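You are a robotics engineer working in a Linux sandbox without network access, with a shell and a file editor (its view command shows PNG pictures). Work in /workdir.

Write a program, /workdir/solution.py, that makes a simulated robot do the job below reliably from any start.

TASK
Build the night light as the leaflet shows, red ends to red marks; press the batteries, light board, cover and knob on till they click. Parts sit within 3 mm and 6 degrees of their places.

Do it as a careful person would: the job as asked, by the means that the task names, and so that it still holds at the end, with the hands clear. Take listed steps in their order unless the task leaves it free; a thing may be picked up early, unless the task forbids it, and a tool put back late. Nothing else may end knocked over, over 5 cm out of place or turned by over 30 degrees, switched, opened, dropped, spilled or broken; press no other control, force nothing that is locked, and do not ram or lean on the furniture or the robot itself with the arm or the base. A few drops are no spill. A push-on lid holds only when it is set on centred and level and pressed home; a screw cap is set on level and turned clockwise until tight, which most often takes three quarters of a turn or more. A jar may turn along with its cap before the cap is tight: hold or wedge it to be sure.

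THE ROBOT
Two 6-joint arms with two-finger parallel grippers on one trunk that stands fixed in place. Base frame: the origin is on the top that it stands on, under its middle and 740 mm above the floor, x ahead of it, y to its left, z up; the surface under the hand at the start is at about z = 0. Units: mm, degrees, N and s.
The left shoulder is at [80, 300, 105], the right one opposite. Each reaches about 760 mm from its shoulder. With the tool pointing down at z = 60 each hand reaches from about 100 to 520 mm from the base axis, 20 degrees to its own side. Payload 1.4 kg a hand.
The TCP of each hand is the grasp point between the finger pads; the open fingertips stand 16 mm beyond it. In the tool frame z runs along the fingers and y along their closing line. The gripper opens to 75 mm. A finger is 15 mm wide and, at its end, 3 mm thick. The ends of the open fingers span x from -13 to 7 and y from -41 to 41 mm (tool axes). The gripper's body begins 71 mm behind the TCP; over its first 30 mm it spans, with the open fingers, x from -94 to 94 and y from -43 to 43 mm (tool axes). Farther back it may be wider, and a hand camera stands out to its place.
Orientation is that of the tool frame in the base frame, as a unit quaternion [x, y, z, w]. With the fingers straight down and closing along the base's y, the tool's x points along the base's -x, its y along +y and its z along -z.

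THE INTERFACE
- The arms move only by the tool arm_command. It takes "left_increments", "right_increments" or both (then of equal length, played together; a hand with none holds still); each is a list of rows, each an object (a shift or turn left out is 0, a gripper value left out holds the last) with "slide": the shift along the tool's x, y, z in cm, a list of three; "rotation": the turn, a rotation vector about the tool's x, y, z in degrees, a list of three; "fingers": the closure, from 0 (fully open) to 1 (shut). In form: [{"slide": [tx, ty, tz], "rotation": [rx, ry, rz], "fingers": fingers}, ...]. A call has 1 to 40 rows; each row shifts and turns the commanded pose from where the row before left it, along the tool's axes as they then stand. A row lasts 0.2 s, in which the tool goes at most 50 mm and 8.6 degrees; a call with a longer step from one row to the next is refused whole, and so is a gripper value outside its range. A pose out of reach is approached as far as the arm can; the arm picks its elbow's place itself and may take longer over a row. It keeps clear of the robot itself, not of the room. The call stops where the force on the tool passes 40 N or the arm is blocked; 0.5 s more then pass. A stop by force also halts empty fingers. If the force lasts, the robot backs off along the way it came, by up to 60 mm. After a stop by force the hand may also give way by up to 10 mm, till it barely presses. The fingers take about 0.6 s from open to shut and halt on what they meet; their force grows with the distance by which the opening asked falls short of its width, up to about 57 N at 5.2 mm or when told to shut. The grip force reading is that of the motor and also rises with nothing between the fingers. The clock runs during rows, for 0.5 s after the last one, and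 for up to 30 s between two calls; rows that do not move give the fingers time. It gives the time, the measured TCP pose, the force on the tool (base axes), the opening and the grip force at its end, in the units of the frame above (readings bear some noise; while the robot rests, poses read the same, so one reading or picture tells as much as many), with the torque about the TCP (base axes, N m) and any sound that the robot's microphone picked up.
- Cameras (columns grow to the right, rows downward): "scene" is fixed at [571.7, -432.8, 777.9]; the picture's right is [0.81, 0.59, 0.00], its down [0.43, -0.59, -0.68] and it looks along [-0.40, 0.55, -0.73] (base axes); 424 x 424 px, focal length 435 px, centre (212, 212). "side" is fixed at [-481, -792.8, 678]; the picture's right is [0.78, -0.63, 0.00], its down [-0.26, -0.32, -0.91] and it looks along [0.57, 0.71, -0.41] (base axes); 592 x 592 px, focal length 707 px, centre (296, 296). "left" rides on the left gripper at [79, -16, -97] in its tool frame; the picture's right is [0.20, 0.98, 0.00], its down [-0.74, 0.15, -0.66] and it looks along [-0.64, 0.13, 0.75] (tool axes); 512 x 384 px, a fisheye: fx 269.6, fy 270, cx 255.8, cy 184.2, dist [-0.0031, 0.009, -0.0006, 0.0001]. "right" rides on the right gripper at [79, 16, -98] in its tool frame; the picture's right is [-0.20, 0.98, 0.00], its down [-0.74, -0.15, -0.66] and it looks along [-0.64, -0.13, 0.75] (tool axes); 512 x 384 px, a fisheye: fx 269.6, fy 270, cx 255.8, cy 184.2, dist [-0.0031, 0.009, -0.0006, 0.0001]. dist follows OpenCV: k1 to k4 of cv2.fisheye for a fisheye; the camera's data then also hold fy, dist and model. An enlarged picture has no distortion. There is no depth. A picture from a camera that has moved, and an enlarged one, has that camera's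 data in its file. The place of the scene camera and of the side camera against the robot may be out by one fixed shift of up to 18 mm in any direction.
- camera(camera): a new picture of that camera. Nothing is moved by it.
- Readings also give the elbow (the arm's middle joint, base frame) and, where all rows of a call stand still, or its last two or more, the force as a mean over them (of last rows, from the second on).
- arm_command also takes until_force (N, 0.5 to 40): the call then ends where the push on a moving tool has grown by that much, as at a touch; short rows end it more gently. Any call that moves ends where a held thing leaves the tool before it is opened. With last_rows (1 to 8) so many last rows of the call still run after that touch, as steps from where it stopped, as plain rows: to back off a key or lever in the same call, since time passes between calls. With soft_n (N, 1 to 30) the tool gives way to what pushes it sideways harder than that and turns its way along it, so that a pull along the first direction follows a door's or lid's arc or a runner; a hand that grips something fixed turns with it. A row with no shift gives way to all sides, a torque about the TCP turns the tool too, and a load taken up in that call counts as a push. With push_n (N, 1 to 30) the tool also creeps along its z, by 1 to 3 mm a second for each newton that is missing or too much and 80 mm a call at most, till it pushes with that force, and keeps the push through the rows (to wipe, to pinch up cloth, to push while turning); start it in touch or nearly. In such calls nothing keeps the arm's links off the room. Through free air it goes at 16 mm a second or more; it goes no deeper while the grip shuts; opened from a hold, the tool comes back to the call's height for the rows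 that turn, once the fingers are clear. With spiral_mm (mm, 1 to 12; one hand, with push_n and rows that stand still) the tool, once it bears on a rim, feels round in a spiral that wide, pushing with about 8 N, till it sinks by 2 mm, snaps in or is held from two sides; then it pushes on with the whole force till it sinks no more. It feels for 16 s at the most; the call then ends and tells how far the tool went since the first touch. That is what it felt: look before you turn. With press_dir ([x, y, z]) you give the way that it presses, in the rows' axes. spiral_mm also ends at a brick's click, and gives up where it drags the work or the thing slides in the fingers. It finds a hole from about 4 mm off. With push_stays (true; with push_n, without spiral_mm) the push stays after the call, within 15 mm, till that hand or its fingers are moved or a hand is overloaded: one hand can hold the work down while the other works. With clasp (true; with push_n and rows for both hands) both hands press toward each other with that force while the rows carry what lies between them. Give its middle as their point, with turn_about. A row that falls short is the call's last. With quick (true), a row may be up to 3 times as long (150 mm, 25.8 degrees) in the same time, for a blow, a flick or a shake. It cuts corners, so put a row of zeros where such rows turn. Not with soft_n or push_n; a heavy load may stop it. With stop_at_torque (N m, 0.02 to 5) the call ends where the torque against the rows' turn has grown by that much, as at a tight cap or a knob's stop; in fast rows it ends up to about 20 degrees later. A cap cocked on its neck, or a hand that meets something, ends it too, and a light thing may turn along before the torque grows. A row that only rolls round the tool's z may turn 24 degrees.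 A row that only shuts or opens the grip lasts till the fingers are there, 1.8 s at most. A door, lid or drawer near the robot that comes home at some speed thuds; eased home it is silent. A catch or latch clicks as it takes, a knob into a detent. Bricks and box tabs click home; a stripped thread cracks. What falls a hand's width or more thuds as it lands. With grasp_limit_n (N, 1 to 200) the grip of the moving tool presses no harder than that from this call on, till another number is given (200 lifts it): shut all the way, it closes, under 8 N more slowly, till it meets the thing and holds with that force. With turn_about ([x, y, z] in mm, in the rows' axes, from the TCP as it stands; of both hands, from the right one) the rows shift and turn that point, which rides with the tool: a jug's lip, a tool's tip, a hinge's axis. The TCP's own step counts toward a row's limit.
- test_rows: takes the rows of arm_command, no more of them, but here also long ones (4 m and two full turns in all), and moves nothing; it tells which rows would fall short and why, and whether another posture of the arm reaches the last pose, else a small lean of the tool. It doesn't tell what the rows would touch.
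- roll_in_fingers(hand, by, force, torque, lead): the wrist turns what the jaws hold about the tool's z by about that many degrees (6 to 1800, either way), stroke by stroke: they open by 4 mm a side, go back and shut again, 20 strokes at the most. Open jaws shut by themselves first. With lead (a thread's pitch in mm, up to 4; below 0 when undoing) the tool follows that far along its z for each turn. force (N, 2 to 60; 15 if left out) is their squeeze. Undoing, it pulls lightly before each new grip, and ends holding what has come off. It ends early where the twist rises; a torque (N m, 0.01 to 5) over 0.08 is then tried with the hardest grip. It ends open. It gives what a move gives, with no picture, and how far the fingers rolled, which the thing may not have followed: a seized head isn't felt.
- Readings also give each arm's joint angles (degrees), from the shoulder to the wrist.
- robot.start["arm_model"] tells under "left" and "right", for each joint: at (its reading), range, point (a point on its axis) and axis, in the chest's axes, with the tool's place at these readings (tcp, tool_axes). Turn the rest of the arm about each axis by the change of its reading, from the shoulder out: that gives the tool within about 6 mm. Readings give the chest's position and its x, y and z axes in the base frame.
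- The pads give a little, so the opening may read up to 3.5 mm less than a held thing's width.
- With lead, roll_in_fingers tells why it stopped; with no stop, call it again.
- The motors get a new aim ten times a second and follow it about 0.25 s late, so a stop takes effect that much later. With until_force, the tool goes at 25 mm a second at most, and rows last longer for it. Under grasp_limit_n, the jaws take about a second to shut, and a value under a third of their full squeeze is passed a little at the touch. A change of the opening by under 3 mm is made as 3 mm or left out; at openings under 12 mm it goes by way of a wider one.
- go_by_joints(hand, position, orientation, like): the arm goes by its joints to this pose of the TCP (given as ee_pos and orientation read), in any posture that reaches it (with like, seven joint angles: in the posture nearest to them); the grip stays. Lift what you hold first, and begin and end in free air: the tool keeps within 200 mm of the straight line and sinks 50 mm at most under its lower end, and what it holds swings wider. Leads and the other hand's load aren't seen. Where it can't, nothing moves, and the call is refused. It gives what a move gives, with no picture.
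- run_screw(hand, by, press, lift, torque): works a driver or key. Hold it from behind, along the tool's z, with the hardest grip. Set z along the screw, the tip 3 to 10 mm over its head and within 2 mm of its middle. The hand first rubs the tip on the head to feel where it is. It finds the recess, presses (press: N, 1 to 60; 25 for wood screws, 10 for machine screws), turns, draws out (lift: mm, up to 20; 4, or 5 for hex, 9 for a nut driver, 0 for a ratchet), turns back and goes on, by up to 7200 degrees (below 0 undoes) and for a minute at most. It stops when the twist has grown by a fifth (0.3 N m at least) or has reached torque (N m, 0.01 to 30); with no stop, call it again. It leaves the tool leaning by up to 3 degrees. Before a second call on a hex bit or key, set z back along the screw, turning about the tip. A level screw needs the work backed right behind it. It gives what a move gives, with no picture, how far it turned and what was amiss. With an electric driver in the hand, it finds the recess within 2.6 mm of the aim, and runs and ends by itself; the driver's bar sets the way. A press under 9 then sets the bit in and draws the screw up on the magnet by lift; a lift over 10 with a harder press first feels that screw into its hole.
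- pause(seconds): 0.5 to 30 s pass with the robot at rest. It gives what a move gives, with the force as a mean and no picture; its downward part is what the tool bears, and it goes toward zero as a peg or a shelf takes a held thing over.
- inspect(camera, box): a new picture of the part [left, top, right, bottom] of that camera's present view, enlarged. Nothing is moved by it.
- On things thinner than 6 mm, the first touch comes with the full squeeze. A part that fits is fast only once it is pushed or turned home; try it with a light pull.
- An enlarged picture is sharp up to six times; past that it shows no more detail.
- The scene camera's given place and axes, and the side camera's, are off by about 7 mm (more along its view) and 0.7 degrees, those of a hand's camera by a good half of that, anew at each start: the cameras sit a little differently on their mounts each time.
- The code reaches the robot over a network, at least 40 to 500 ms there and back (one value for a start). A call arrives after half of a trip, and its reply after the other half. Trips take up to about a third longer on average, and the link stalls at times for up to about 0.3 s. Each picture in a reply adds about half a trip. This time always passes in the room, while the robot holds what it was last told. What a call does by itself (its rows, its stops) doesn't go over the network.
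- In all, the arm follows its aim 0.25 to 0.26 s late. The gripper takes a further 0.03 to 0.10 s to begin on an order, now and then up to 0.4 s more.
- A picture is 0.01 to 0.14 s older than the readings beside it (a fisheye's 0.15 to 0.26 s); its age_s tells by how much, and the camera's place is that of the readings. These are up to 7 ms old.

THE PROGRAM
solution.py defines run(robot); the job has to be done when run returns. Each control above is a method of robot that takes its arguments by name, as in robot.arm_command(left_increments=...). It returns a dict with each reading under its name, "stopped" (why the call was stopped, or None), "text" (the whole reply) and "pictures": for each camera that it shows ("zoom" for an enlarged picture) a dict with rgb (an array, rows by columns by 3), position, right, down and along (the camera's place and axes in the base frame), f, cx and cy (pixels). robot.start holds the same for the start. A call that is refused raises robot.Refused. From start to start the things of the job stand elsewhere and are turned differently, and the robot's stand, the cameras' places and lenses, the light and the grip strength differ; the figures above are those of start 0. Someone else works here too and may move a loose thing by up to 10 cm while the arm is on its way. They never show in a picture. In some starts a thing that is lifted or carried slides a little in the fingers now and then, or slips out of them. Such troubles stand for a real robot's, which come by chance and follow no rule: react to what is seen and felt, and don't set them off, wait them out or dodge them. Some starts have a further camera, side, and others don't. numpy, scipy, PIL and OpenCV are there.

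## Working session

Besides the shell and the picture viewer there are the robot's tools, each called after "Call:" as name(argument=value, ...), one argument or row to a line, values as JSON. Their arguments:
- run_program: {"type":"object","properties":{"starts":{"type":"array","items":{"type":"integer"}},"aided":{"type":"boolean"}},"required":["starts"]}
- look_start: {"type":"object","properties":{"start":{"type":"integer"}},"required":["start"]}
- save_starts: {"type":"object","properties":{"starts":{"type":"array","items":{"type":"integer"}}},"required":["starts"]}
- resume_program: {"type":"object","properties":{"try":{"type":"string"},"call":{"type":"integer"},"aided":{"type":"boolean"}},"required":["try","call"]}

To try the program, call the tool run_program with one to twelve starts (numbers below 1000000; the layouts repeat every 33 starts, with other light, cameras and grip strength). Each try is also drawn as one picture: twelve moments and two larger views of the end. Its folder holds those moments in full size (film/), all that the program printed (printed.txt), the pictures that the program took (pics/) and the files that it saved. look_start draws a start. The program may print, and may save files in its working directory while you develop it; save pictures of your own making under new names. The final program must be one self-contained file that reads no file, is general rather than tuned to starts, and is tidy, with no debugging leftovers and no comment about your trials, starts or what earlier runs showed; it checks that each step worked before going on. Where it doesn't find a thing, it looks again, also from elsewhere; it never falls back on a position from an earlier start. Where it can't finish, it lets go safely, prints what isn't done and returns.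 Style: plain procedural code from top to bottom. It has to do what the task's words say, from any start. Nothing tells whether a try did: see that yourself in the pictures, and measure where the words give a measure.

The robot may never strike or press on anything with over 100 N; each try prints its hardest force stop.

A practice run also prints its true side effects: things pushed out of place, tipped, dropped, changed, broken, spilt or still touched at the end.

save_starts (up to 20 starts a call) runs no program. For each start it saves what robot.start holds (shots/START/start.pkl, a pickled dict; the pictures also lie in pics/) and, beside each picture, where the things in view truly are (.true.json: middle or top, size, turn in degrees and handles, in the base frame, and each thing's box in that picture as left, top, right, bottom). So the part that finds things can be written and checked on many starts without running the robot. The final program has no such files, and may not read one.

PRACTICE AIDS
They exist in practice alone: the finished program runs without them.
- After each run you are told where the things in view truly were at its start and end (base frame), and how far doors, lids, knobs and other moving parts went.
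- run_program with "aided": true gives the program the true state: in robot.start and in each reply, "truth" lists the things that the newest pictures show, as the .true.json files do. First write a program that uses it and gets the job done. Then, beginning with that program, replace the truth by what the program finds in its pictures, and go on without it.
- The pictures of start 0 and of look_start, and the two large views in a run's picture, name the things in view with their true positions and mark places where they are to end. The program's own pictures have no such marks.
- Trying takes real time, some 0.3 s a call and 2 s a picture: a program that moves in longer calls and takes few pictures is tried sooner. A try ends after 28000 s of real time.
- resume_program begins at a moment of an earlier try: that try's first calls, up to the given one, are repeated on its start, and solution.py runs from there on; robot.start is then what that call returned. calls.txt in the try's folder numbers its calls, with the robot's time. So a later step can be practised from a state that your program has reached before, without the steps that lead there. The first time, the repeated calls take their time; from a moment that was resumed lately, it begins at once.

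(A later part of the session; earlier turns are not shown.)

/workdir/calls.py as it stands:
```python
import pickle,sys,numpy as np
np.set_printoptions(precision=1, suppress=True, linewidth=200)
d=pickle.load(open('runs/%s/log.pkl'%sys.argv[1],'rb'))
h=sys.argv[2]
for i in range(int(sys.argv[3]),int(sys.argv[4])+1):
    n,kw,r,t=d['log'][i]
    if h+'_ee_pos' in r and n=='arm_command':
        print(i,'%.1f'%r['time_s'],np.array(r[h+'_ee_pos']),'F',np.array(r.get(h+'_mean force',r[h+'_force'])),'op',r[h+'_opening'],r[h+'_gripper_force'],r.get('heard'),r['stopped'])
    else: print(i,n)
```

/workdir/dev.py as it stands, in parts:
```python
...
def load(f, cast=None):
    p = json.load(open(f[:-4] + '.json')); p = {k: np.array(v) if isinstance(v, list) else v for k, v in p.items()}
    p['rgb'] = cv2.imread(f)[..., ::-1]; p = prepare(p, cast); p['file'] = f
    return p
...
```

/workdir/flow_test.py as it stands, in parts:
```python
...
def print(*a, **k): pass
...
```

```bash
cd /workdir && python calls.py 032_start66 left 66 100; sed -n 1,60p runs/032_start66/said.txt | cut -c1-200
```

```text
66 155.8 [106.9  30.8  81.9] F [-1.3  0.4 -0.9] op 12.7 57.3 None None
67 inspect
68 inspect
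69 158.6 [106.2  30.4  59.6] F [-0.5  0.2  0.9] op 12.7 57.0 None None
70 inspect
71 160.2 [107.2  30.1  60.8] F [ 1.3 -2.   0.3] op 12.7 56.6 None None
72 161.5 [105.8  29.9  59.8] F [ 0.7  0.5 -0.1] op 12.7 57.2 None None
73 162.8 [107.7  30.6  59.5] F [-1.5  0.7 -1.3] op 12.7 56.6 None None
74 164.1 [106.6  30.   60.4] F [ 0.1  0.4 -0.8] op 12.7 57.1 None None
75 166.6 [105.5  27.8  49.3] F [-0.   0.8  3.4] op 12.7 56.9 None None
76 168.7 [105.5  30.   47.4] F [ 0.2 -0.2  6.9] op 12.7 57.2 None None
77 170.8 [105.2  32.4  44.3] F [-0.5 -0.6  9.7] op 12.7 57.0 None None
78 172.8 [104.9  33.7  41. ] F [-2.8 -1.8 12.9] op 12.7 57.1 None None
79 174.9 [104.3  35.4  39.3] F [-3.  -0.3 17.6] op 12.7 57.1 None None
80 177.0 [103.4  36.9  37.7] F [-1.2 -2.7 21.6] op 12.7 57.5 None None
81 178.3 [103.1  37.2  37.2] F [-1.3 -0.1 23.7] op 12.7 57.3 None None
82 179.2 [103.1  37.2  37.2] F [-1.6 -0.9 23.9] op 12.7 56.6 None None
83 180.9 [108.   17.5  62.8] F [-1.2  3.6 -3.5] op 12.7 57.3 None None
84 182.2 [108.7   6.5  82.7] F [-0.9  0.6 -2.7] op 12.7 56.6 None None
85 183.7 [109.9   0.4  90.1] F [ 0.1 -0.  -0.7] op 22.8 0.2 None None
86 186.0 [111.1  -3.4 161.3] F [-0.1 -0.3 -1.6] op 22.8 0.1 None None
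87 187.5 [110.9  -3.4 161.7] F [-0.4  0.  -0.7] op 5.5 0.2 None None
88 inspect
89 192.5 [122.2 -15.1  90.1] F [-0.3  0.6  1. ] op 5.5 0.1 None None
90 194.0 [121.9  -9.8  80.6] F [0.  0.3 0.1] op 5.5 0.1 None None
91 195.4 [120.9  -9.9  80.6] F [ 0.7 -0.8  0.8] op 5.5 0.1 None None
92 196.7 [120.9  -8.3  78.5] F [ 0.2 -0.7  0.2] op 5.5 0.0 None None
93 198.0 [121.   -8.4  79. ] F [ 0.8 -0.5  0.3] op 5.5 0.1 None None
94 199.3 [121.2  -8.2  79. ] F [-1.5  1.1 -1. ] op 5.5 0.0 None None
95 201.8 [120.8  -9.5  71.2] F [ 0.6 -0.7  1. ] op 5.5 0.1 None None
96 203.8 [115.1  15.5  43. ] F [-0.3 -0.2  0.3] op 5.5 0.1 None None
97 205.9 [115.1  16.6  41.2] F [-0.1  0.   5.3] op 5.3 0.0 None None
98 208.0 [114.2  18.2  40.2] F [-0.6 -0.2  9.2] op 5.0 0.0 None None
99 210.1 [113.6  19.7  37.8] F [-0.3 -0.8 12.6] op 4.8 0.1 None None
100 212.2 [112.8  21.6  35.1] F [-0.1 -0.8 17.1] op 4.8 0.1 None None
[4 7s]   #1 mount hand share 1.00 n 113 odd -1 moved [-4.4 -0.   1.4 -0.1 -0.2  0.1]
[6 9s]   #2 mount hand share 0.99 n 165 odd -1 moved [ 0.1 -0.   0.1 -0.   0.  -0.1]
[8 11s]   #3 mount hand share 1.00 n 85 odd -1 moved [ 0.1 -0.  -0.3  0.  -0.   0. ]
[12 18s]   #4 mount hand share 1.00 n 127 odd -1 moved [ 4.5 -0.5 -1.1  0.2 -0.4  0.1]
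[14 19s]   #5 mount hand share 0.99 n 158 odd -1 moved [0.1 0.1 0.1 0.1 0.  0.2]
[16 22s]   #6 mount hand share 1.00 n 82 odd -1 moved [ 0.1  0.  -0.3 -0.  -0.  -0.1]
[17 22s]   leaflet scene 0.64 [562.8  -0.5  -0.5]
[18 22s]   leaflet side 0.82 [604.2  48.9  13.1]
[21 31s]   mark base [141.6  78.1] 0.42
[22 31s]   #7 found 0.48 True base share 0.82 n 336 odd 1 moved [ -0.4  -4.6  16.    2.8  -1.5 -11.8]
[22 31s]   mark cover [373.4  93.5] 0.60
[23 31s]   #8 found 0.65 True cover share 1.00 n 248 odd 0 moved [ -0.4   1.6  -0.4   0.3   0.2 -11.7]
[23 31s]   mark rack [247.2 -90.9] 0.63
[24 31s]   #9 found 0.70 True rack share 0.96 n 308 odd 0 moved [ 1.2  0.9 -0.5  0.3  0.1  2.8]
[24 31s]   mark first battery [333.8 340. ] 0.61
[25 31s]   #10 found 0.82 True first battery share 0.86 n 68 odd 8 moved [-0.9  8.4 -5.7 -0.5 -0.1 -4.3]
[25 31s]   mark knob [271.4 196.7] 0.76
[26 31s]   #11 found 0.89 True knob share 0.96 n 51 odd 0 moved [ 0.1 -0.5  2.6  0.3 -0.  -0.6]
[29 49s]   mark second battery [367.  309.2] 0.68
[30 49s]   #12 found 0.79 True second battery share 0.99 n 110 odd 8 moved [  0.8   6.9 -11.   -7.8  -1.5  -6.6]
[32 55s]   mark board [268.4  40.8] 0.22
[33 55s]   mark board [130.2  20.9] 0.22
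[34 55s]   #13 found 0.17 False board share 0.38 n 26 odd -1 moved [  1.7  14.5 -18.1  -2.5  -2.1   6.8]
[36 61s]   mark board [286.1  -3.4] 0.22
[37 61s]   #14 found 0.21 False board share 0.06 n 13 odd -1 moved [ 1.4  0.6 -5.7  0.4  0.1  9. ]
[37 61s]   mark board [199.3   8. ] 0.22
[38 61s]   #15 found 0.17 False board share 0.10 n 18 odd -1 moved [ 1.1 -4.3 -5.4  1.1  1.6 -4.8]
[41 76s]   mark board [386.7 309.4] 0.33
[42 76s]   #16 found 0.35 False board share 0.08 n 11 odd -1 moved [67.3  1.8  4.1 -0.8  0.2  0.8]
[42 76s]   mark board [151.4 289. ] 0.31
[43 76s]   #17 found 0.56 True board share 0.97 n 171 odd 0 moved [ 0.3 -5.2 -1.7 -0.4  1.  -3.8]
[46 89s]   mark rest [266.5 -54.1] 0.48
[47 89s]   #18 found 0.60 True rest share 0.88 n 50 odd 27 moved [-1.2  0.4 -0.  12.   1.5  7. ]
[49 99s]   leaflet left 0.86 [578.9  43.7  -5.1]
[49 99s] ===== first battery left score 115 True out [0. 0. 1.] pitch 10
[51 106s]   #19 observe first battery share 1.00 n 58 odd 30 moved [ -3.1   5.9 -14.    0.3  10.2  -3.7]
[53 115s]   #20 observe first battery share 0.98 n 65 odd 16 moved [-4.1 14.7  6.3 -1.4  1.2  0.4]
[53 115s] SETBACK the first battery has moved
[53 115s] ===== first battery left score 107 True out [0. 0. 1.] pitch 15
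[56 127s]   #21 observe first battery share 1.00 n 22 odd 5 moved [-0.5  0.4 -2.3 -0.1 -1.8 -0.3]
[58 131s] closed first battery 12.7 [-0.1 -1.2 -0.9  0.5 -0.1 -0.1]
[60 134s]   #22 held first battery share 1.00 n 97 odd -1 moved [ 0.7 -0.1  0.3 -0.5 -0.4  0.2]
[62 141s]   #23 observe base share 0.87 n 270 odd 8 moved [-0.4  1.6  0.1  1.2  2.6 -0.1]
[65 154s]   #24 observe base share 0.82 n 303 odd 10 moved [ 2.3  4.3 -3.7  1.7  0.7 -0.3]
[67 156s]   #25 observe base share 0.85 n 349 odd 1 moved [-0.2 -0.1  0.2  0.1  0.4 -0.1]
[68 156s]   #26 held first battery share 0.98 n 94 odd -1 moved [ 0.  -0.1  0.  -0.6 -0.1  0.1]
[70 159s]   #27 observe base share 0.73 n 273 odd 0 moved [ 0.   0.1  0.  -0.1  0.1 -0.1]
[74 164s] try first battery base (0, 0) 0
[75 167s] down first battery [ -1.2  -2.1   4.5 -30.7   0.2  -0.3] [-0.   0.8  3.4]
[82 179s]   pressed 36 False
[88 188s]   MOVED? first battery 58.344929637955346
[88 188s]   #28 observe first battery share 0.76 n 57 odd 38 moved [  4.  -17.4 -35.7   0.4  -2.7   1.7]
[94 199s]     unsettled [-1.8 -6.3  0.3  1.5 -0.7 -0.7]
[102 216s]   pressed 36 False
[105 221s]   #29 observe first battery share 0.79 n 102 odd 26 moved [ -9.2   2.7 -14.2   0.5   0.4  -0.1]
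[111 231s]     unsettled [-1.8 -8.3 -0.2  1.7 -0.3 -0.7]
[119 248s]   pressed 36 False
[119 248s] SETBACK row 5 steps farther than a row can; nothing moved
[119 248s] ===== first battery right score 96 True out [0. 0. 1.] pitch 5
[124 268s]   #30 observe first battery share 0.88 n 96 odd 11 moved [-5.6  0.6 -9.8 -0.4  1.3 -0. ]
```

```bash
cd /workdir && cat lib/10_geometry.py lib/50_room.py
```

```text
"""Builds the night light: two batteries, light board, cover, knob and four panels go onto the lamp base.

All lengths are in mm. A pose is a 4 x 4 matrix; most functions also take stacks of poses.
"""
import cv2
import numpy as np
from scipy.spatial import ConvexHull
from scipy.spatial.transform import Rotation

X, Y, Z = range(3)
UP = np.array([0.0, 0.0, 1.0])


# ---------------------------------------------------------------- poses

def shift(x=0.0, y=0.0, z=0.0):
    offset = np.stack(np.broadcast_arrays(x, y, z), -1)
    T = np.tile(np.eye(4), offset.shape[:-1] + (1, 1))
    T[..., :3, 3] = offset
    return T


def turn(axis, degrees):
    angle, i, j = np.radians(degrees), (axis + 1) % 3, (axis + 2) % 3
    T = np.tile(np.eye(4), np.shape(angle) + (1, 1))
    T[..., i, i] = T[..., j, j] = np.cos(angle)
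    T[..., j, i], T[..., i, j] = np.sin(angle), -np.sin(angle)
    return T


def pose(axes, position):
    T = shift(*position)
    T[:3, :3] = axes
    return T


def inv(T):
    return np.linalg.inv(T)


def apply(T, points):
    return np.asarray(points, float) @ np.swapaxes(T[..., :3, :3], -1, -2) + (T[..., None, :3, 3] if T.ndim > 2 else T[:3, 3])


def nudge(step):
    """The pose that shifts by step[:3] and turns by the rotation vector step[3:] (degrees)."""
    step = np.asarray(step, float)
    T = shift(step[..., 0], step[..., 1], step[..., 2])
    T[..., :3, :3] = Rotation.from_rotvec(np.radians(step[..., 3:].reshape(-1, 3))).as_matrix().reshape(T.shape[:-2] + (3, 3))
    return T


def gap(A, B):
    """The step, in A's axes, that nudges A to B."""
    D = inv(A) @ B
    spin = Rotation.from_matrix(D[..., :3, :3].reshape(-1, 3, 3)).as_rotvec().reshape(D.shape[:-2] + (3,))
    return np.concatenate([D[..., :3, 3], np.degrees(spin)], -1)


def length(v):
    return np.linalg.norm(v, axis=-1)


def spread(mm, degrees):
    """Covariance of a pose."""
    return np.diag(np.r_[np.broadcast_to(mm, 3), np.broadcast_to(degrees, 3)] ** 2.0)


def ramp(x, low, high):
    return np.clip((x - low) / (high - low), 0.0, 1.0)


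# ---------------------------------------------------------------- the arms

SIDE = {"left": 1.0, "right": -1.0}
FOOT = {hand: shift(60, 300 * side, 105) for hand, side in SIDE.items()}
SHOULDER, UPPER, FORE, BEND, WRIST = 20.0, 264.0, 252.25, 13.75, 74.0
WRIST_TO_TCP = shift(44.0, 0, 166.3)
JOINT_RANGE = np.array([(-148, 148), (-88, 118), (24, 175), (-88, 88), (-80, 80), (-118, 118)]).T
DOWN = turn(Y, 180)
PAD = shift(z=10)


def frames(q, hand):
    """Frames of the upper arm, forearm, wrist link, roll housing and tool at the joint angles q."""
    q = np.moveaxis(np.asarray(q, float), -1, 0)
    upper = FOOT[hand] @ turn(Z, q[0]) @ shift(SHOULDER) @ turn(Y, q[1])
    fore = upper @ shift(z=UPPER) @ turn(Y, q[2] - BEND)
    wrist = fore @ shift(z=FORE) @ turn(Y, q[3] + BEND)
    housing = wrist @ shift(z=WRIST) @ turn(X, q[4])
    return upper, fore, wrist, housing, housing @ turn(Z, q[5]) @ WRIST_TO_TCP


def solve_joints(tool, hand):
    """Elbow-up joint angles for a tool pose; where the arm is too short, the elbow is straight."""
    W = inv(FOOT[hand]) @ tool @ inv(WRIST_TO_TCP)
    swing = np.degrees(np.arctan2(W[..., 1, 3], W[..., 0, 3]))
    M = turn(Z, -swing) @ W
    pitch = np.arctan2(-M[..., 0, 2], -M[..., 2, 2]) + np.pi
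    r, z = M[..., 0, 3] - SHOULDER - WRIST * np.sin(pitch), M[..., 2, 3] - WRIST * np.cos(pitch)
    fold = np.arccos(np.clip((r * r + z * z - UPPER ** 2 - FORE ** 2) / (2 * UPPER * FORE), -1, 1))
    lift = np.arctan2(r, z) - np.arctan2(FORE * np.sin(fold), UPPER + FORE * np.cos(fold))
    tilt, roll = -np.arcsin(np.clip(M[..., 1, 2], -1, 1)), np.arctan2(M[..., 1, 0], M[..., 1, 1])
    lift, fold, pitch, tilt, roll = np.degrees([lift, fold, pitch, tilt, roll])
    return np.stack([swing, lift, fold + BEND, pitch - lift - fold - BEND, tilt, roll], -1)


def joint_room(q):
    """Degrees by which the joints stay inside their working ranges."""
    return np.minimum(q - JOINT_RANGE[0], JOINT_RANGE[1] - q).min(-1)


# An arm's errors: joint offsets, the pose of its foot, the sag of four joints, and what is left over at the tool.
ARM_SPREAD = np.r_[2, 2, 2, 3.5, 3, 3, 12, 8, 8, 1, 1.5, 0.3, 0.4, 0.4, 1.5, 1.5, 0.7, 0.7, 0.7, 0.22, 0.22, 0.22]
OFFSETS, STAND, SAG, LEFT_OVER = slice(0, 6), slice(6, 12), slice(12, 16), slice(16, 22)


def joint_errors(errors, q, hand):
    *links, tool = frames(q, hand)
    weight = tool[..., :3, :] @ [-35, 0, -90, 1]
    levers = [np.cross(link[..., :3, axis], weight - link[..., :3, 3])[..., 2] for link, axis in zip(links, (Y, Y, Y, X))]
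    sag = -errors[..., SAG] * np.stack(levers, -1) / 300
    return errors[..., OFFSETS] + np.concatenate([0 * sag[..., :1], sag, 0 * sag[..., :1]], -1)


def true_frames(errors, q, hand):
    """Where the links and the tool truly are when the joints read q."""
    stand = FOOT[hand] @ nudge(errors[..., STAND]) @ inv(FOOT[hand])
    *links, tool = (stand @ link for link in frames(q + joint_errors(errors, q, hand), hand))
    return links + [tool @ nudge(errors[..., LEFT_OVER])]


def true_joints(errors, tool, hand):
    """What the joints must read for the tool to be truly at this pose."""
    stand = FOOT[hand] @ nudge(errors[STAND]) @ inv(FOOT[hand])
    q = solve_joints(inv(stand) @ tool @ inv(nudge(errors[LEFT_OVER])), hand)
    return q - joint_errors(errors, q - errors[OFFSETS], hand)


# ---------------------------------------------------------------- keeping clear

def along(T, start, end, radius, count):
    """A row of balls (x, y, z, radius) fixed to the frames T."""
    centres = apply(T, np.linspace(start, end, count))
    return np.concatenate([centres, np.full(centres.shape[:-1] + (1,), float(radius))], -1)


def hand_balls(hand, opening):
    """Balls (x, y, z, radius) that cover the hand, in the tool's frame."""
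    finger = ((14, -3.5, 4.5, 1.5, 2), (8, -9, 4, 2.2, 2.5), (2, -14, 3.5, 2.6, 3), (-5, -20, 3, 3.3, 4),
              (-13, -26, 2, 4.4, 5), (-24, -35, 0, 7, 8), (-36, -45, -2, 10, 11), (-52, -80, -5, 14, 17))
    balls = [(x, side * (opening / 2 + y), z, r) for z, x0, x1, y, r in finger for x in np.linspace(x0, x1, 3) for side in (-1, 1)]
    balls += [(x, y, -78, 25) for x in (-76, -44, -12) for y in (-27, 27)] + [(-44, 0, -112, 38), (-44, 0, -145, 38)]
    return np.array(balls + [(x, -SIDE[hand] * y, z, r) for x, y, z, r in ((84, 16, -106, 25), (52, 8, -114, 16), (20, 0, -120, 18))])


def load_balls(name, grip):
    """Small balls along the edges of a held thing, in the tool's frame."""
    points = MODELS[name]["points"]
    low, high = points.min(0), points.max(0)
    grid = box(*(np.linspace(a, b, 2 + int((b - a) / 35)) for a, b in zip(low, high)))
    return np.c_[apply(grip, grid), np.ones(len(grid))]


def body_balls(job, hand, q, balls):
    """At the joint angles q: the balls of the upper arm, and those of the rest of the arm with the given tool balls."""
    upper, fore, wrist, housing, tool = true_frames(arm_errors(job, hand), q, hand)
    centres = apply(tool, balls[:, :3])
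    outer = [np.concatenate([centres, np.broadcast_to(balls[:, 3:], centres.shape[:-1] + (1,))], -1),
             along(wrist, (0, 0, 0), (-25, 0, WRIST), 55, 2), along(fore, (-45, 0, 20), (-10, 0, FORE - 50), 48, 5)]
    return along(upper, (0, 0, 0), (0, 0, UPPER), 48, 6), np.concatenate(outer, -2)


def robot_balls(job, hand, parked=False):
    """Balls that cover the other arm, the pole between the arms and their feet."""
    other = OTHER[hand]
    q, balls, berth = job["arms"][other]["q"], hand_balls(other, job["arms"][other]["opening"]), 0
    if not holds_out(job, other):
        q, balls, berth = PARKED[other] if parked else q, hand_balls(other, 75)[36:], 16
    pole = [along(np.eye(4), (0, 0, 20), (0, 0, 60), 58, 2), along(np.eye(4), (-15, 0, 80), (-165, 0, 600), 36, 14)]
    feet = [along(FOOT[h], (0, 0, -75), (0, 0, 0), 58, 3) for h in SIDE] + [along(FOOT[h], (3, -82, -69), (3, 82, -69), 38, 6) for h in SIDE]
    return np.vstack([np.vstack(body_balls(job, other, q, balls)) + (0, 0, 0, berth), *pole, *feet])


def surroundings(job, hand, without=None, parked=False):
    """What an arm has to keep clear of, without one thing if so told, and with the other arm where it is or parked."""
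    shapes = [(BULK[name], T) for name, T in thing_poses(job).items() if name != without] + [(PLATE, FOOT[h] @ shift(z=-105)) for h in SIDE]
    planes = [model["planes"] @ inv(T) for model, T in shapes]
    unknown = [name for name in BULK if name not in (*thing_poses(job), "rest", *(arm["holds"] for arm in job["arms"].values()))]
    floor = max([BULK[name]["points"][:, 2].max() + 8 for name in unknown], default=0.0)
    starts = np.cumsum([0] + [len(p) for p in planes])
    return {"planes": np.vstack(planes).astype(np.float32), "balls": robot_balls(job, hand, parked),
            "first": np.concatenate([start + model["first"] for start, (model, _) in zip(starts, shapes)]),
            "bounds": ConvexHull(job["known ground"]).equations, "floor": floor}


def outside(shape, points):
    """About how far the points are from a shape; below zero inside it."""
    heights = points.astype(np.float32) @ shape["planes"][:, :3].T + shape["planes"][:, 3]
    return np.maximum.reduceat(heights, shape["first"], axis=-1).min(-1)


def beyond_ground(room, points):
    """How far the points lie outside the part of the table that is known to be open."""
    return (points[..., :2] @ room["bounds"][:, :2].T + room["bounds"][:, 2]).max(-1)


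def clearance(job, hand, q, balls, room):
    """Least distance between the arm and the room at each of the joint angles q.

    Height over the table counts for less up to where the small things end, as one of them may have been moved."""
    upper, outer = body_balls(job, hand, q, balls)
    centres, radii, n = outer[..., :3], outer[..., 3], len(balls)
    free = np.minimum(outside(room, centres), WALL_GAP - beyond_ground(room, centres))
    floor = np.minimum(room["floor"], 140 + np.maximum(centres[..., 0] - 60, 0))
    free = np.minimum(free, centres[..., 2] - floor + 1.5 * (radii < 3.5))
    squares = np.sum(centres ** 2, -1)[..., None] + np.sum(room["balls"][:, :3] ** 2, -1) - 2 * centres @ room["balls"][:, :3].T
    free = np.minimum(free, (np.sqrt(np.abs(squares)) - room["balls"][:, 3]).min(-1))
    own = length(centres[..., :n, None, :] - upper[..., None, :, :3]) - upper[..., None, :, 3]
    free[..., :n] = np.minimum(free[..., :n], own.min(-1))
    height = np.interp((centres[..., 2] - radii).min(-1), (12, 67, 1000), (12, 24, 957))
    return np.minimum((free - radii).min(-1), height)


PLATE = model_of([(box((-40, 40), (-102, 102), (0, 12)), "dark")])
OTHER = {"left": "right", "right": "left"}
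WALL_GAP = 175.0


def escape(job, hand, q, balls, room):
    """Small steps that lead from the joint angles q out of a narrow place."""
    steps, free = [q], clearance(job, hand, q[None], balls, room)[0]
    while free < 24 and len(steps) < 14:
        tool = frames(steps[-1], hand)[-1]
        out = UP - tool[:3, 2]
        ways = np.vstack([UP, -tool[:3, 2], out, job["random"].normal(0.4 * out, 1, (100, 3))])
        turns = job["random"].normal(0, 1.2, (len(ways), 6)) * (0, 0, 0, 1, 1, 1) * (np.arange(len(ways)) > 2)[:, None]
        ways = 9 * ways / length(ways)[:, None]
        q = solve_joints(shift(*ways.T) @ tool @ nudge(turns), hand)
        after = clearance(job, hand, q, balls, room)
        fit = (joint_room(q) > min(1.5, joint_room(steps[-1]))) & (after > free - 0.5)
        if not fit.any():
            break
        best = np.where(fit, after + 0.15 * ways @ out, -np.inf).argmax()
        steps, free = steps + [q[best]], after[best]
    return steps


def route(job, hand, goal, balls, room):
    """Joint angles to pass on the way to the goal, or None where no clear way is found."""
    out, into = (escape(job, hand, q, balls, room) for q in (job["arms"][hand]["q"], goal))
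    stops = way_between(job, hand, out[-1], into[-1], balls, room)
    return stops and out[1:] + stops + into[-2::-1]


def way_between(job, hand, start, goal, balls, room):
    """Grow a tree of clear moves from either end till the two meet, then cut the corners."""
    random, ends = job["random"], clearance(job, hand, np.array([start, goal]), balls, room)

    def toward(a, b, margin):
        """The clear part of the straight way from a to b, and whether that is all of it."""
        q = np.linspace(a, b, 2 + int(np.abs((b - a) * JOINT_TRAVEL).sum() / 16))
        near = [end - 1.0 + 0.08 * np.abs((q - p) * JOINT_TRAVEL).sum(-1) for end, p in zip(ends, (start, goal))]
        need = np.minimum(margin, np.minimum(*near))
        for k in range(1, len(q), 12):
            blocked = clearance(job, hand, q[k:k + 12], balls, room) < need[k:k + 12]
            if blocked.any():
                return q[:k + blocked.argmax()], False
        return q, True

    def nearest(tree, q):
        return tree[length((np.array([way[-1] for way in tree]) - q) * JOINT_TRAVEL).argmin()]

    trees, aim = ([[start]], [[goal]]), goal
    for n, margin in enumerate(np.linspace(22, 12, 700)):
        way = nearest(trees[n % 2], aim)
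        clear, _ = toward(way[-1], aim, margin)
        way = way + [clear[len(clear) * 3 // 4]]
        other = nearest(trees[1 - n % 2], way[-1])
        if toward(way[-1], other[-1], margin)[1]:
            break
        trees[n % 2].append(way)
        aim = start + random.uniform(-0.2, 1.2, 6) * (goal - start) + random.normal(0, 1, 6) * random.uniform(4, 30)
        aim = np.clip(aim + random.uniform(0, 1) * (PARKED[hand] - aim) * (0, 1, 1, 1, 1, 0), *(JOINT_RANGE + [[3], [-3]]))
    else:
        return None
    stops = way + other[::-1] if n % 2 == 0 else other + way[::-1]
    for _ in range(3):
        points = [q for a, b in zip(stops, stops[1:]) for q in np.linspace(a, b, 3, endpoint=False)][::-1]
        stops = stops[-1:]
        while points:
            last = next((k for k in range(len(points) - 1, 0, -1) if toward(stops[-1], points[k], margin)[1]), 0)
            stops, points = stops + [points[last]], points[last + 1:]
        if len(stops) == 2:
            return [goal]
    return stops[-2::-1]


JOINT_TRAVEL = np.array([6.5, 6.5, 6.0, 4.5, 3.0, 2.0])
PARKED = {hand: np.array([8 * side, -35, 88, 80, 0, 0]) for hand, side in SIDE.items()}
```

```bash
cd /workdir && cat > t.py <<'E'
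import pickle,numpy as np
np.set_printoptions(precision=1, suppress=True, linewidth=200)
d=pickle.load(open('runs/032_start66/log.pkl','rb'))
for i in list(range(74,86))+[95,96,101,102,103,104]:
    n,kw,r,t=d['log'][i]
    if n!='arm_command': continue
    rows=kw['left_increments']
    print(i,len(rows),'sum',np.sum([x['slide'] for x in rows],0)*10,np.sum([x['rotation'] for x in rows],0),'q',r['left_joint angles'], r['stopped'])
    print('     ',[l for l in r.get('text','').split('\n') if not l.startswith(('left_','right_','chest','time'))])
E
python t.py
```

```text
74 3 sum [-1.4  1.2  0.5] [-0.2 -0.1  0. ] q [70.9, -22.7, 0.0, 144.0, 34.9, 61.2, -111.9] None
      ["left joints allow a turn about the tool's z of: [0.0, -250.0]"]
75 9 sum [ 4.5 -8.8 12.1] [0.3 0.  0. ] q [71.0, -21.6, 0.0, 146.3, 30.8, 60.7, -112.0] None
      ["left joints allow a turn about the tool's z of: [0.0, -250.0]"]
76 7 sum [ -3.2 -32.9   7.5] [ 6.1 -0.8 -4. ] q [71.0, -21.5, 0.0, 146.4, 31.3, 61.0, -112.1] None
      ["left joints allow a turn about the tool's z of: [0.0, -250.0]"]
77 7 sum [ -2.1 -26.2   6.3] [ 4.9 -0.5 -3.1] q [71.0, -21.4, 0.0, 146.9, 31.2, 61.2, -112.0] None
      ["left joints allow a turn about the tool's z of: [0.0, -250.0]"]
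78 7 sum [ -1.8 -25.2   6.2] [ 4.9 -0.5 -2.9] q [70.9, -20.8, 0.0, 147.0, 31.3, 61.1, -112.2] None
      ["left joints allow a turn about the tool's z of: [0.0, -250.0]"]
79 7 sum [ -1.1 -24.    6.1] [ 4.8 -0.3 -2.7] q [71.0, -20.5, 0.0, 146.9, 31.9, 61.2, -112.3] None
      ["left joints allow a turn about the tool's z of: [0.0, -250.0]"]
80 7 sum [ -0.6 -22.6   5.9] [ 4.6 -0.2 -2.5] q [71.2, -20.7, 0.0, 147.3, 31.7, 61.4, -112.1] None
      ["left joints allow a turn about the tool's z of: [0.0, -100.0]"]
81 7 sum [ -1.1 -23.4   6.1] [ 4.8 -0.3 -2.5] q [71.3, -20.6, 0.0, 147.2, 31.9, 61.5, -112.1] None
      ["left hand out of reach, approached as far as the arm can: row 3 (row 3: the arm would meet the robot's body; short by 7.0 mm and 1.0 degrees)", "left joints allow a turn about the tool's z of: [0.0, -80.0]"]
82 7 sum [ -1.2 -23.6   6.2] [ 5.  -0.4 -2.4] q [71.3, -20.6, 0.0, 147.2, 31.9, 61.5, -112.1] None
      ["left hand out of reach, approached as far as the arm can: row 1 (row 1: the arm would meet the robot's body; short by 6.0 mm and 1.0 degrees)", "left joints allow a turn about the tool's z of: [0.0, -80.0]"]
83 5 sum [  3.7 174.4 -57.1] [-35.    3.1  20.1] q [70.4, -23.2, 0.0, 146.4, 28.3, 59.4, -112.3] None
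      ["left joints allow a turn about the tool's z of: [0.0, -240.0]"]
84 3 sum [-0.3 19.9 -8.5] [-4.8  0.2  2.3] q [70.1, -25.6, 0.0, 146.2, 25.5, 57.6, -111.6] None
      ["left joints allow a turn about the tool's z of: [0.0, -240.0]"]
85 3 sum [0. 0. 0.] [0. 0. 0.] q [70.2, -26.1, 0.0, 146.2, 23.6, 57.7, -111.6] None
      ["left joints allow a turn about the tool's z of: [0.0, -240.0]"]
95 9 sum [ 0.9 -6.2  7.8] [ 0.2  0.1 -0.4] q [72.0, -19.4, 0.0, 144.0, 21.7, 63.1, -108.0] None
      ["left joints allow a turn about the tool's z of: [10.0, -240.0]"]
96 7 sum [ -4.2 -39.6   8.7] [ 7.4 -1.1 -4.3] q [72.2, -17.4, 0.0, 144.8, 27.1, 64.2, -107.2] None
      ["left joints allow a turn about the tool's z of: [10.0, -240.0]"]
101 7 sum [ -0.9 -22.9   6.3] [ 4.7 -0.4 -2.2] q [72.6, -16.7, 0.0, 145.5, 28.0, 64.9, -107.0] None
      ["left joints allow a turn about the tool's z of: [10.0, -240.0]"]
102 7 sum [ -0.2 -23.3   6.1] [ 4.9 -0.2 -2.2] q [72.8, -16.5, 0.0, 145.4, 28.3, 65.0, -106.7] None
      ["left joints allow a turn about the tool's z of: [0.0, -240.0]"]
103 5 sum [  2.5 180.3 -60. ] [-36.4   3.2  18.6] q [72.2, -19.0, 0.0, 144.2, 22.4, 63.5, -107.8] None
      ["left joints allow a turn about the tool's z of: [10.0, -240.0]"]
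104 11 sum [ -7.4  24.9 -34.7] [-0.5 -0.   0.3] q [71.5, -23.4, 0.0, 137.2, 32.5, 62.9, -108.5] None
      ["left joints allow a turn about the tool's z of: [0.0, -240.0]"]
```

```bash
cd /workdir && cat > t.py <<'E'
import pickle,glob,numpy as np,re,collections
np.set_printoptions(precision=1, suppress=True, linewidth=200)
c=collections.Counter()
for f in sorted(glob.glob('runs/0[123]*/log.pkl')):
    try: d=pickle.load(open(f,'rb'))
    except Exception as e: continue
    for i,(n,kw,r,t) in enumerate(d['log']):
        if n!='arm_command' or not isinstance(r,dict): continue
        ls=[l for l in r.get('text','').split('\n') if not l.startswith(('left_','right_','chest','time')) and 'joints allow' not in l and 'heard' not in l]
        if ls:
            c[f.split('/')[1]]+=1
            if c[f.split('/')[1]]<3:
                rows=kw.get('left_increments') or kw.get('right_increments')
                prev=[x[2]['time_s'] for x in d['log'][:i] if isinstance(x[2],dict) and 'time_s' in x[2]]
                print(f.split('/')[1],i,len(rows),'dt %.1f'%(r['time_s']-prev[-1] if prev else 0),r['stopped'],[l[:260] for l in ls],[k for k in r if not k.startswith(('left_','right_'))] if len(c)<2 else '')
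print(c)
E
python t.py | cut -c1-420 | tail -40
```

```text
015_start48 51 9 dt 2.2 stopped in row 6 (left hand): the held thing left the tool; the commanded pose is now the measured one ['stopped in row 6 (left hand): the held thing left the tool; the commanded pose is now the measured one'] ['stopped', 'text', 'time_s', "left joints allow a turn about the tool's z of", 'chest position', 'chest axes', 'stopped in row 6 (left hand)', 'pictures']
015_start48 176 37 dt 3.1 stopped in row 10 (left hand): the held thing left the tool; the commanded pose is now the measured one ['stopped in row 10 (left hand): the held thing left the tool; the commanded pose is now the measured one'] ['stopped', 'text', 'time_s', "left joints allow a turn about the tool's z of", 'chest position', 'chest axes', 'stopped in row 10 (left hand)', 'pictures']
016_start36 179 12 dt 3.0 stopped in row 10 (left hand): the held thing left the tool; the commanded pose is now the measured one ['stopped in row 10 (left hand): the held thing left the tool; the commanded pose is now the measured one'] 
016_start42 1 7 dt 2.1 None ['head pan, tilt: [-8.2, 63.9]'] 
016_start42 2 12 dt 3.3 None ['head pan, tilt: [-8.2, 63.9]'] 
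016_start43 97 40 dt 2.7 stopped in row 9 (left hand): the held thing left the tool; the commanded pose is now the measured one ['stopped in row 9 (left hand): the held thing left the tool; the commanded pose is now the measured one'] 
017_start10 154 40 dt 14.0 stopped in row 38 (right hand): the held thing left the tool; the commanded pose is now the measured one ['stopped in row 38 (right hand): the held thing left the tool; the commanded pose is now the measured one'] 
017_start7 129 24 dt 6.2 None ['right hand out of reach, approached as far as the arm can: row 22 (row 22: the arm would meet the other arm; short by 9.0 mm and 2.0 degrees)'] 
017_start7 130 10 dt 2.5 None ['right hand out of reach, approached as far as the arm can: row 7 (row 7: the arm would meet the other arm; short by 5.0 mm and 1.0 degrees)'] 
018_start51 71 9 dt 3.0 stopped in row 9 (left hand): the held thing left the tool; the commanded pose is now the measured one ['stopped in row 9 (left hand): the held thing left the tool; the commanded pose is now the measured one'] 
018_start51 113 21 dt 3.9 stopped in row 15 (left hand): the force on the tool passed its limit at 41 N (the readings are from after the stop); the commanded pose is now the measured one ['stops so far: 1, the hardest at 41 N', 'stopped in row 15 (left hand): the force on the tool passed its limit at 41 N (the readings are from after the stop); the commanded pose is now the measured one'] 
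018_start53 52 35 dt 7.7 None ["right hand out of reach, approached as far as the arm can: row 34 (row 34: the arm would meet the robot's body; short by 6.0 mm and 2.0 degrees)"] 
018_start55 182 12 dt 2.9 None ["right hand out of reach, approached as far as the arm can: row 10 (row 10: the arm would meet the robot's body; short by 4.0 mm and 1.0 degrees)"] 
018_start55 185 4 dt 1.0 None ["right hand out of reach, approached as far as the arm can: row 1 (row 1: the arm would meet the robot's body; short by 4.0 mm and 1.0 degrees)"] 
023_start0 100 7 dt 1.4 None ["left hand out of reach, approached as far as the arm can: row 3 (row 3: the arm would meet the robot's body; short by 5.0 mm and 1.0 degrees)"] 
023_start0 101 7 dt 1.0 None ["left hand out of reach, approached as far as the arm can: row 1 (row 1: the arm would meet the robot's body; short by 6.0 mm and 1.0 degrees)"] 
023_start27 100 32 dt 7.6 None ["right hand out of reach, approached as far as the arm can: row 31 (row 31: the arm would meet the robot's body; short by 9.0 mm and 1.0 degrees)"] 
023_start3 100 34 dt 6.1 stopped in row 21 (left hand): the held thing left the tool; the commanded pose is now the measured one ['stopped in row 21 (left hand): the held thing left the tool; the commanded pose is now the measured one'] 
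023_start6 85 26 dt 2.3 stopped in row 6 (left hand): the held thing left the tool; the commanded pose is now the measured one ['stopped in row 6 (left hand): the held thing left the tool; the commanded pose is now the measured one'] 
024_start62 95 7 dt 1.9 stopped in row 7 (right hand): the force on the tool passed its limit at 52 N (the readings are from after the stop); the commanded pose is now the measured one ['stops so far: 1, the hardest at 52 N', 'stopped in row 7 (right hand): the force on the tool passed its limit at 52 N (the readings are from after the stop); the commanded pose is now the measured one'] 
024_start62 96 5 dt 1.5 None ['stops so far: 1, the hardest at 52 N'] 
031_start0 273 6 dt 1.7 stopped in row 5 (right hand): the held thing left the tool; the commanded pose is now the measured one ['stopped in row 5 (right hand): the held thing left the tool; the commanded pose is now the measured one'] 
031_start10 122 5 dt 1.7 stopped in row 5 (left hand): the held thing left the tool; the commanded pose is now the measured one ['stopped in row 5 (left hand): the held thing left the tool; the commanded pose is now the measured one'] 
031_start4 274 27 dt 7.5 stopped in row 27 (right hand): the held thing left the tool; the commanded pose is now the measured one ['stopped in row 27 (right hand): the held thing left the tool; the commanded pose is now the measured one'] 
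031_start7 247 3 dt 1.2 stopped in row 1 (right hand): the force on the tool passed its limit at 40 N (the readings are from after the stop); the commanded pose is now the measured one ['stops so far: 1, the hardest at 40 N', 'stopped in row 1 (right hand): the force on the tool passed its limit at 40 N (the readings are from after the stop); the commanded pose is now the measured one'] 
031_start7 248 3 dt 2.0 None ['stops so far: 1, the hardest at 40 N'] 
032_start61 179 12 dt 3.0 stopped in row 12 (left hand): the held thing left the tool; the commanded pose is now the measured one ['stopped in row 12 (left hand): the held thing left the tool; the commanded pose is now the measured one'] 
032_start66 81 7 dt 1.3 None ["left hand out of reach, approached as far as the arm can: row 3 (row 3: the arm would meet the robot's body; short by 7.0 mm and 1.0 degrees)"] 
032_start66 82 7 dt 0.9 None ["left hand out of reach, approached as far as the arm can: row 1 (row 1: the arm would meet the robot's body; short by 6.0 mm and 1.0 degrees)"] 
032_start70 89 7 dt 2.3 stopped in row 7 (left hand): the held thing left the tool; the commanded pose is now the measured one ['stopped in row 7 (left hand): the held thing left the tool; the commanded pose is now the measured one'] 
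032_start70 157 37 dt 1.3 stopped in row 3 (right hand): the force on the tool changed by as much as was asked; the commanded pose now lies on the row's line, as far along as the tool got ["right hand out of reach, approached as far as the arm can: row 3 (row 3: the arm would meet the robot's body; short by 5.0 mm and 0.0 degrees)", "stopped in row 3 (right hand): the force on the tool changed by as much as was asked
Counter({'016_start42': 204, '017_start7': 60, '024_start62': 38, '031_start7': 36, '018_start51': 27, '018_start55': 11, '032_start66': 5, '023_start0': 4, '015_start48': 2, '032_start70': 2, '016_start36': 1, '016_start43': 1, '017_start10': 1, '018_start53': 1, '023_start27': 1, '023_start3': 1, '023_start6': 1, '031_start0': 1, '031_start10': 1, '031_start4': 1, '032_start61': 1})
```

```bash
cd /workdir && cp -r lib /tmp/lib_c10 && cat > t.py <<'E'
import pickle,glob,collections
c=collections.Counter()
for f in sorted(glob.glob('runs/0[123]*/log.pkl')):
    try: d=pickle.load(open(f,'rb'))
    except Exception as e: continue
    for i,(n,kw,r,t) in enumerate(d['log']):
        if isinstance(r,dict) and r.get('heard'): c[str(r['heard'])]+=1
print(c)
E
python t.py; cat devlib/exp10.py devlib/exp11.py; cat build.sh
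cat > solution.py <<'E'
def show(tag, r):
    print(tag, r["time_s"], r["left_ee_pos"], r["left_joint angles"], r["stopped"], [l for l in r["text"].split("\n") if "reach" in l or "short" in l])
def run(robot):
    r = robot.arm_command(left_increments=[{"slide": [0, 0, -2]}]); show("up", r)
    r = robot.arm_command(left_increments=[{"rotation": [0, 0, 8]}] * 20 + [{"rotation": [0, 0, -8]}] * 10); show("roll", r)
    r = robot.arm_command(left_increments=[{"rotation": [0, 0, -8]}] * 5); show("roll back", r)
    r = robot.arm_command(left_increments=[{"slide": [0, 0, -1]}] * 20 + [{"slide": [0, 0, 1]}] * 5); show("rise", r)
    r = robot.arm_command(left_increments=[{"slide": [0, 0, 1]}] * 2); show("sink", r)
E
```

```text
Counter({'snap': 237, 'thud': 15, 'pop': 8, 'thud, thud': 1})


# ---------------------------------------------------------------- poke harness (practice only): the press in the grip is left out
plain_press = press
def press(job, hand):
    if job['arms'][hand]['holds'] in BATTERIES:
        SAY(job, 'PRESS LEFT OUT'); return
    plain_press(job, hand)
def run(robot):
    job = begin(robot)
    for hand in SIDE:
        raise_hand(job, hand); find_mount(job, hand)
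    survey(job)
    KEEP(job, 'surveyed')
    for name in list(PLACES)[:2]:
        try:
            fit_part(job, name); print('fitted', name, end='; ')
        except Trouble as trouble:
            print('Stopped:', trouble); break
    for hand in SIDE: park(job, hand)


# ---------------------------------------------------------------- go on from a kept moment (practice only)
def resumed(robot):
    import pickle, glob
    here = np.array(robot.start['left_ee_pos'] + robot.start['right_ee_pos'])
    best = None
    for f in glob.glob('/workdir/runs/%s/log.pkl' % RUNS):
        L = pickle.load(open(f, 'rb'))
        for key in L['jobs']:
            r = [e[2] for e in L['log'][:key[0] + 1] if 'left_ee_pos' in e[2]][-1]
            d = length(np.array(r['left_ee_pos'] + r['right_ee_pos']) - here) + abs(r['time_s'] - robot.start['time_s']) / 20
            if best is None or d < best[0]: best = d, f, key, L['jobs'][key]
    print('resumed', best[1].split('/')[-2], best[2], '%.1f' % best[0])
    job = {'goals': dict(PLACES), **pickle.loads(best[3]), 'robot': robot}
    for arm in job['arms'].values(): arm.setdefault('tried', [])
    return job, best[2][1].split(' ', 1)[-1]
def run(robot):
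    job, name = resumed(robot)
    try:
        fit_part(job, name); print('fitted', name)
    except Trouble as trouble:
        print('Stopped:', trouble)
RUNS = '023_*'
#!/bin/bash
# build.sh dev [extra.py]  |  build.sh final
cd /workdir
if [ "$1" = final ]; then cat lib/*.py | grep -v -E '^\s*(TRACE|SAY|KEEP)\(' | cat -s > /tmp/s.py; python3 - <<'PY'
import re
s=''.join(open(f).read() for f in sorted(__import__('glob').glob('/workdir/lib/*.py')))
s=re.sub(r'^[ ]*(TRACE|SAY|KEEP)\(.*\n','',s,flags=re.M)
open('/workdir/solution.py','w').write(s.rstrip()+'\n')
PY
else cat lib/*.py $2 devlib/wrap.py > solution.py; fi
python3 -m py_compile solution.py && wc -l solution.py
```

Call:
run_program(
  starts=[3],
  aided=true,
)

```text
start 3: the program ran to its end; ended at 9 s after 5 calls; force stops 0; side effects: none; picture: runs/033_start3/film.png
truly, at the start (base frame, mm): lamp base middle [412.0, 189.0, 27.0], turned 9.0 degrees; wave panel middle [287.0, 61.0, 31.0], turned -162.0 degrees; hill panel middle [301.0, 17.0, 43.0], turned -162.0 degrees; mountain panel middle [315.0, -27.0, 56.0], turned -162.0 degrees; sun panel middle [329.0, -69.0, 70.0], turned -162.0 degrees; battery middle [601.0, 183.0, 7.0], turned 143.0 degrees; battery middle [550.0, 279.0, 7.0], turned 135.0 degrees; light board middle [634.0, 335.0, 8.0], turned 26.0 degrees; slotted cover middle [357.0, 453.0, 22.0], turned -120.0 degrees; dimmer knob middle [499.0, 428.0, 9.0], turned 28.0 degrees; battery rest middle [629.0, 474.0, 7.0], turned -45.0 degrees; panel rack middle [308.0, -5.0, 10.0], turned -162.0 degrees; leaflet middle [535.0, -118.0, 133.0], turned -145.0 degrees
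truly, at the end (base frame, mm): lamp base middle [412.0, 189.0, 27.0], turned 9.0 degrees; wave panel middle [287.0, 61.0, 31.0], turned -162.0 degrees; hill panel middle [301.0, 17.0, 43.0], turned -162.0 degrees; mountain panel middle [315.0, -27.0, 56.0], turned -162.0 degrees; sun panel middle [329.0, -69.0, 70.0], turned -162.0 degrees; battery middle [601.0, 183.0, 7.0], turned 143.0 degrees; battery middle [550.0, 279.0, 7.0], turned 135.0 degrees; light board middle [634.0, 335.0, 8.0], turned 26.0 degrees; slotted cover middle [357.0, 453.0, 22.0], turned -120.0 degrees; dimmer knob middle [499.0, 428.0, 9.0], turned 28.0 degrees; panel rack middle [308.0, -5.0, 10.0], turned -162.0 degrees; leaflet middle [535.0, -118.0, 133.0], turned -145.0 degrees
up 0.8 [396.1, 295.4, 144.6] [0.5, 26.1, 0.0, 68.1, 86.9, 89.7, 0.5] None []
roll 4.7 [398.0, 295.5, 143.6] [7.2, 10.9, 0.0, 88.2, 82.3, 89.7, -117.3] None ['left hand out of reach, approached as far as the arm can: row 16 (row 16: joint 6 at its end (1 is at the shoulder); short by 0.0 mm and 3.0 degrees)']
roll back 6.4 [396.0, 296.3, 144.3] [7.8, 17.2, 0.0, 80.3, 83.8, 89.7, -77.2] None []
rise 7.6 [397.1, 296.0, 162.5] [7.8, 17.7, 0.0, 75.5, 87.8, 89.6, -77.2] None ['left hand out of reach, approached as far as the arm can: row 3 (row 3: joint 4 at its end (1 is at the shoulder); short by 12.0 mm and 0.0 degrees)']
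sink 8.7 [395.8, 296.9, 142.0] [7.6, 16.9, 0.0, 81.2, 83.1, 89.5, -77.2] None []
```

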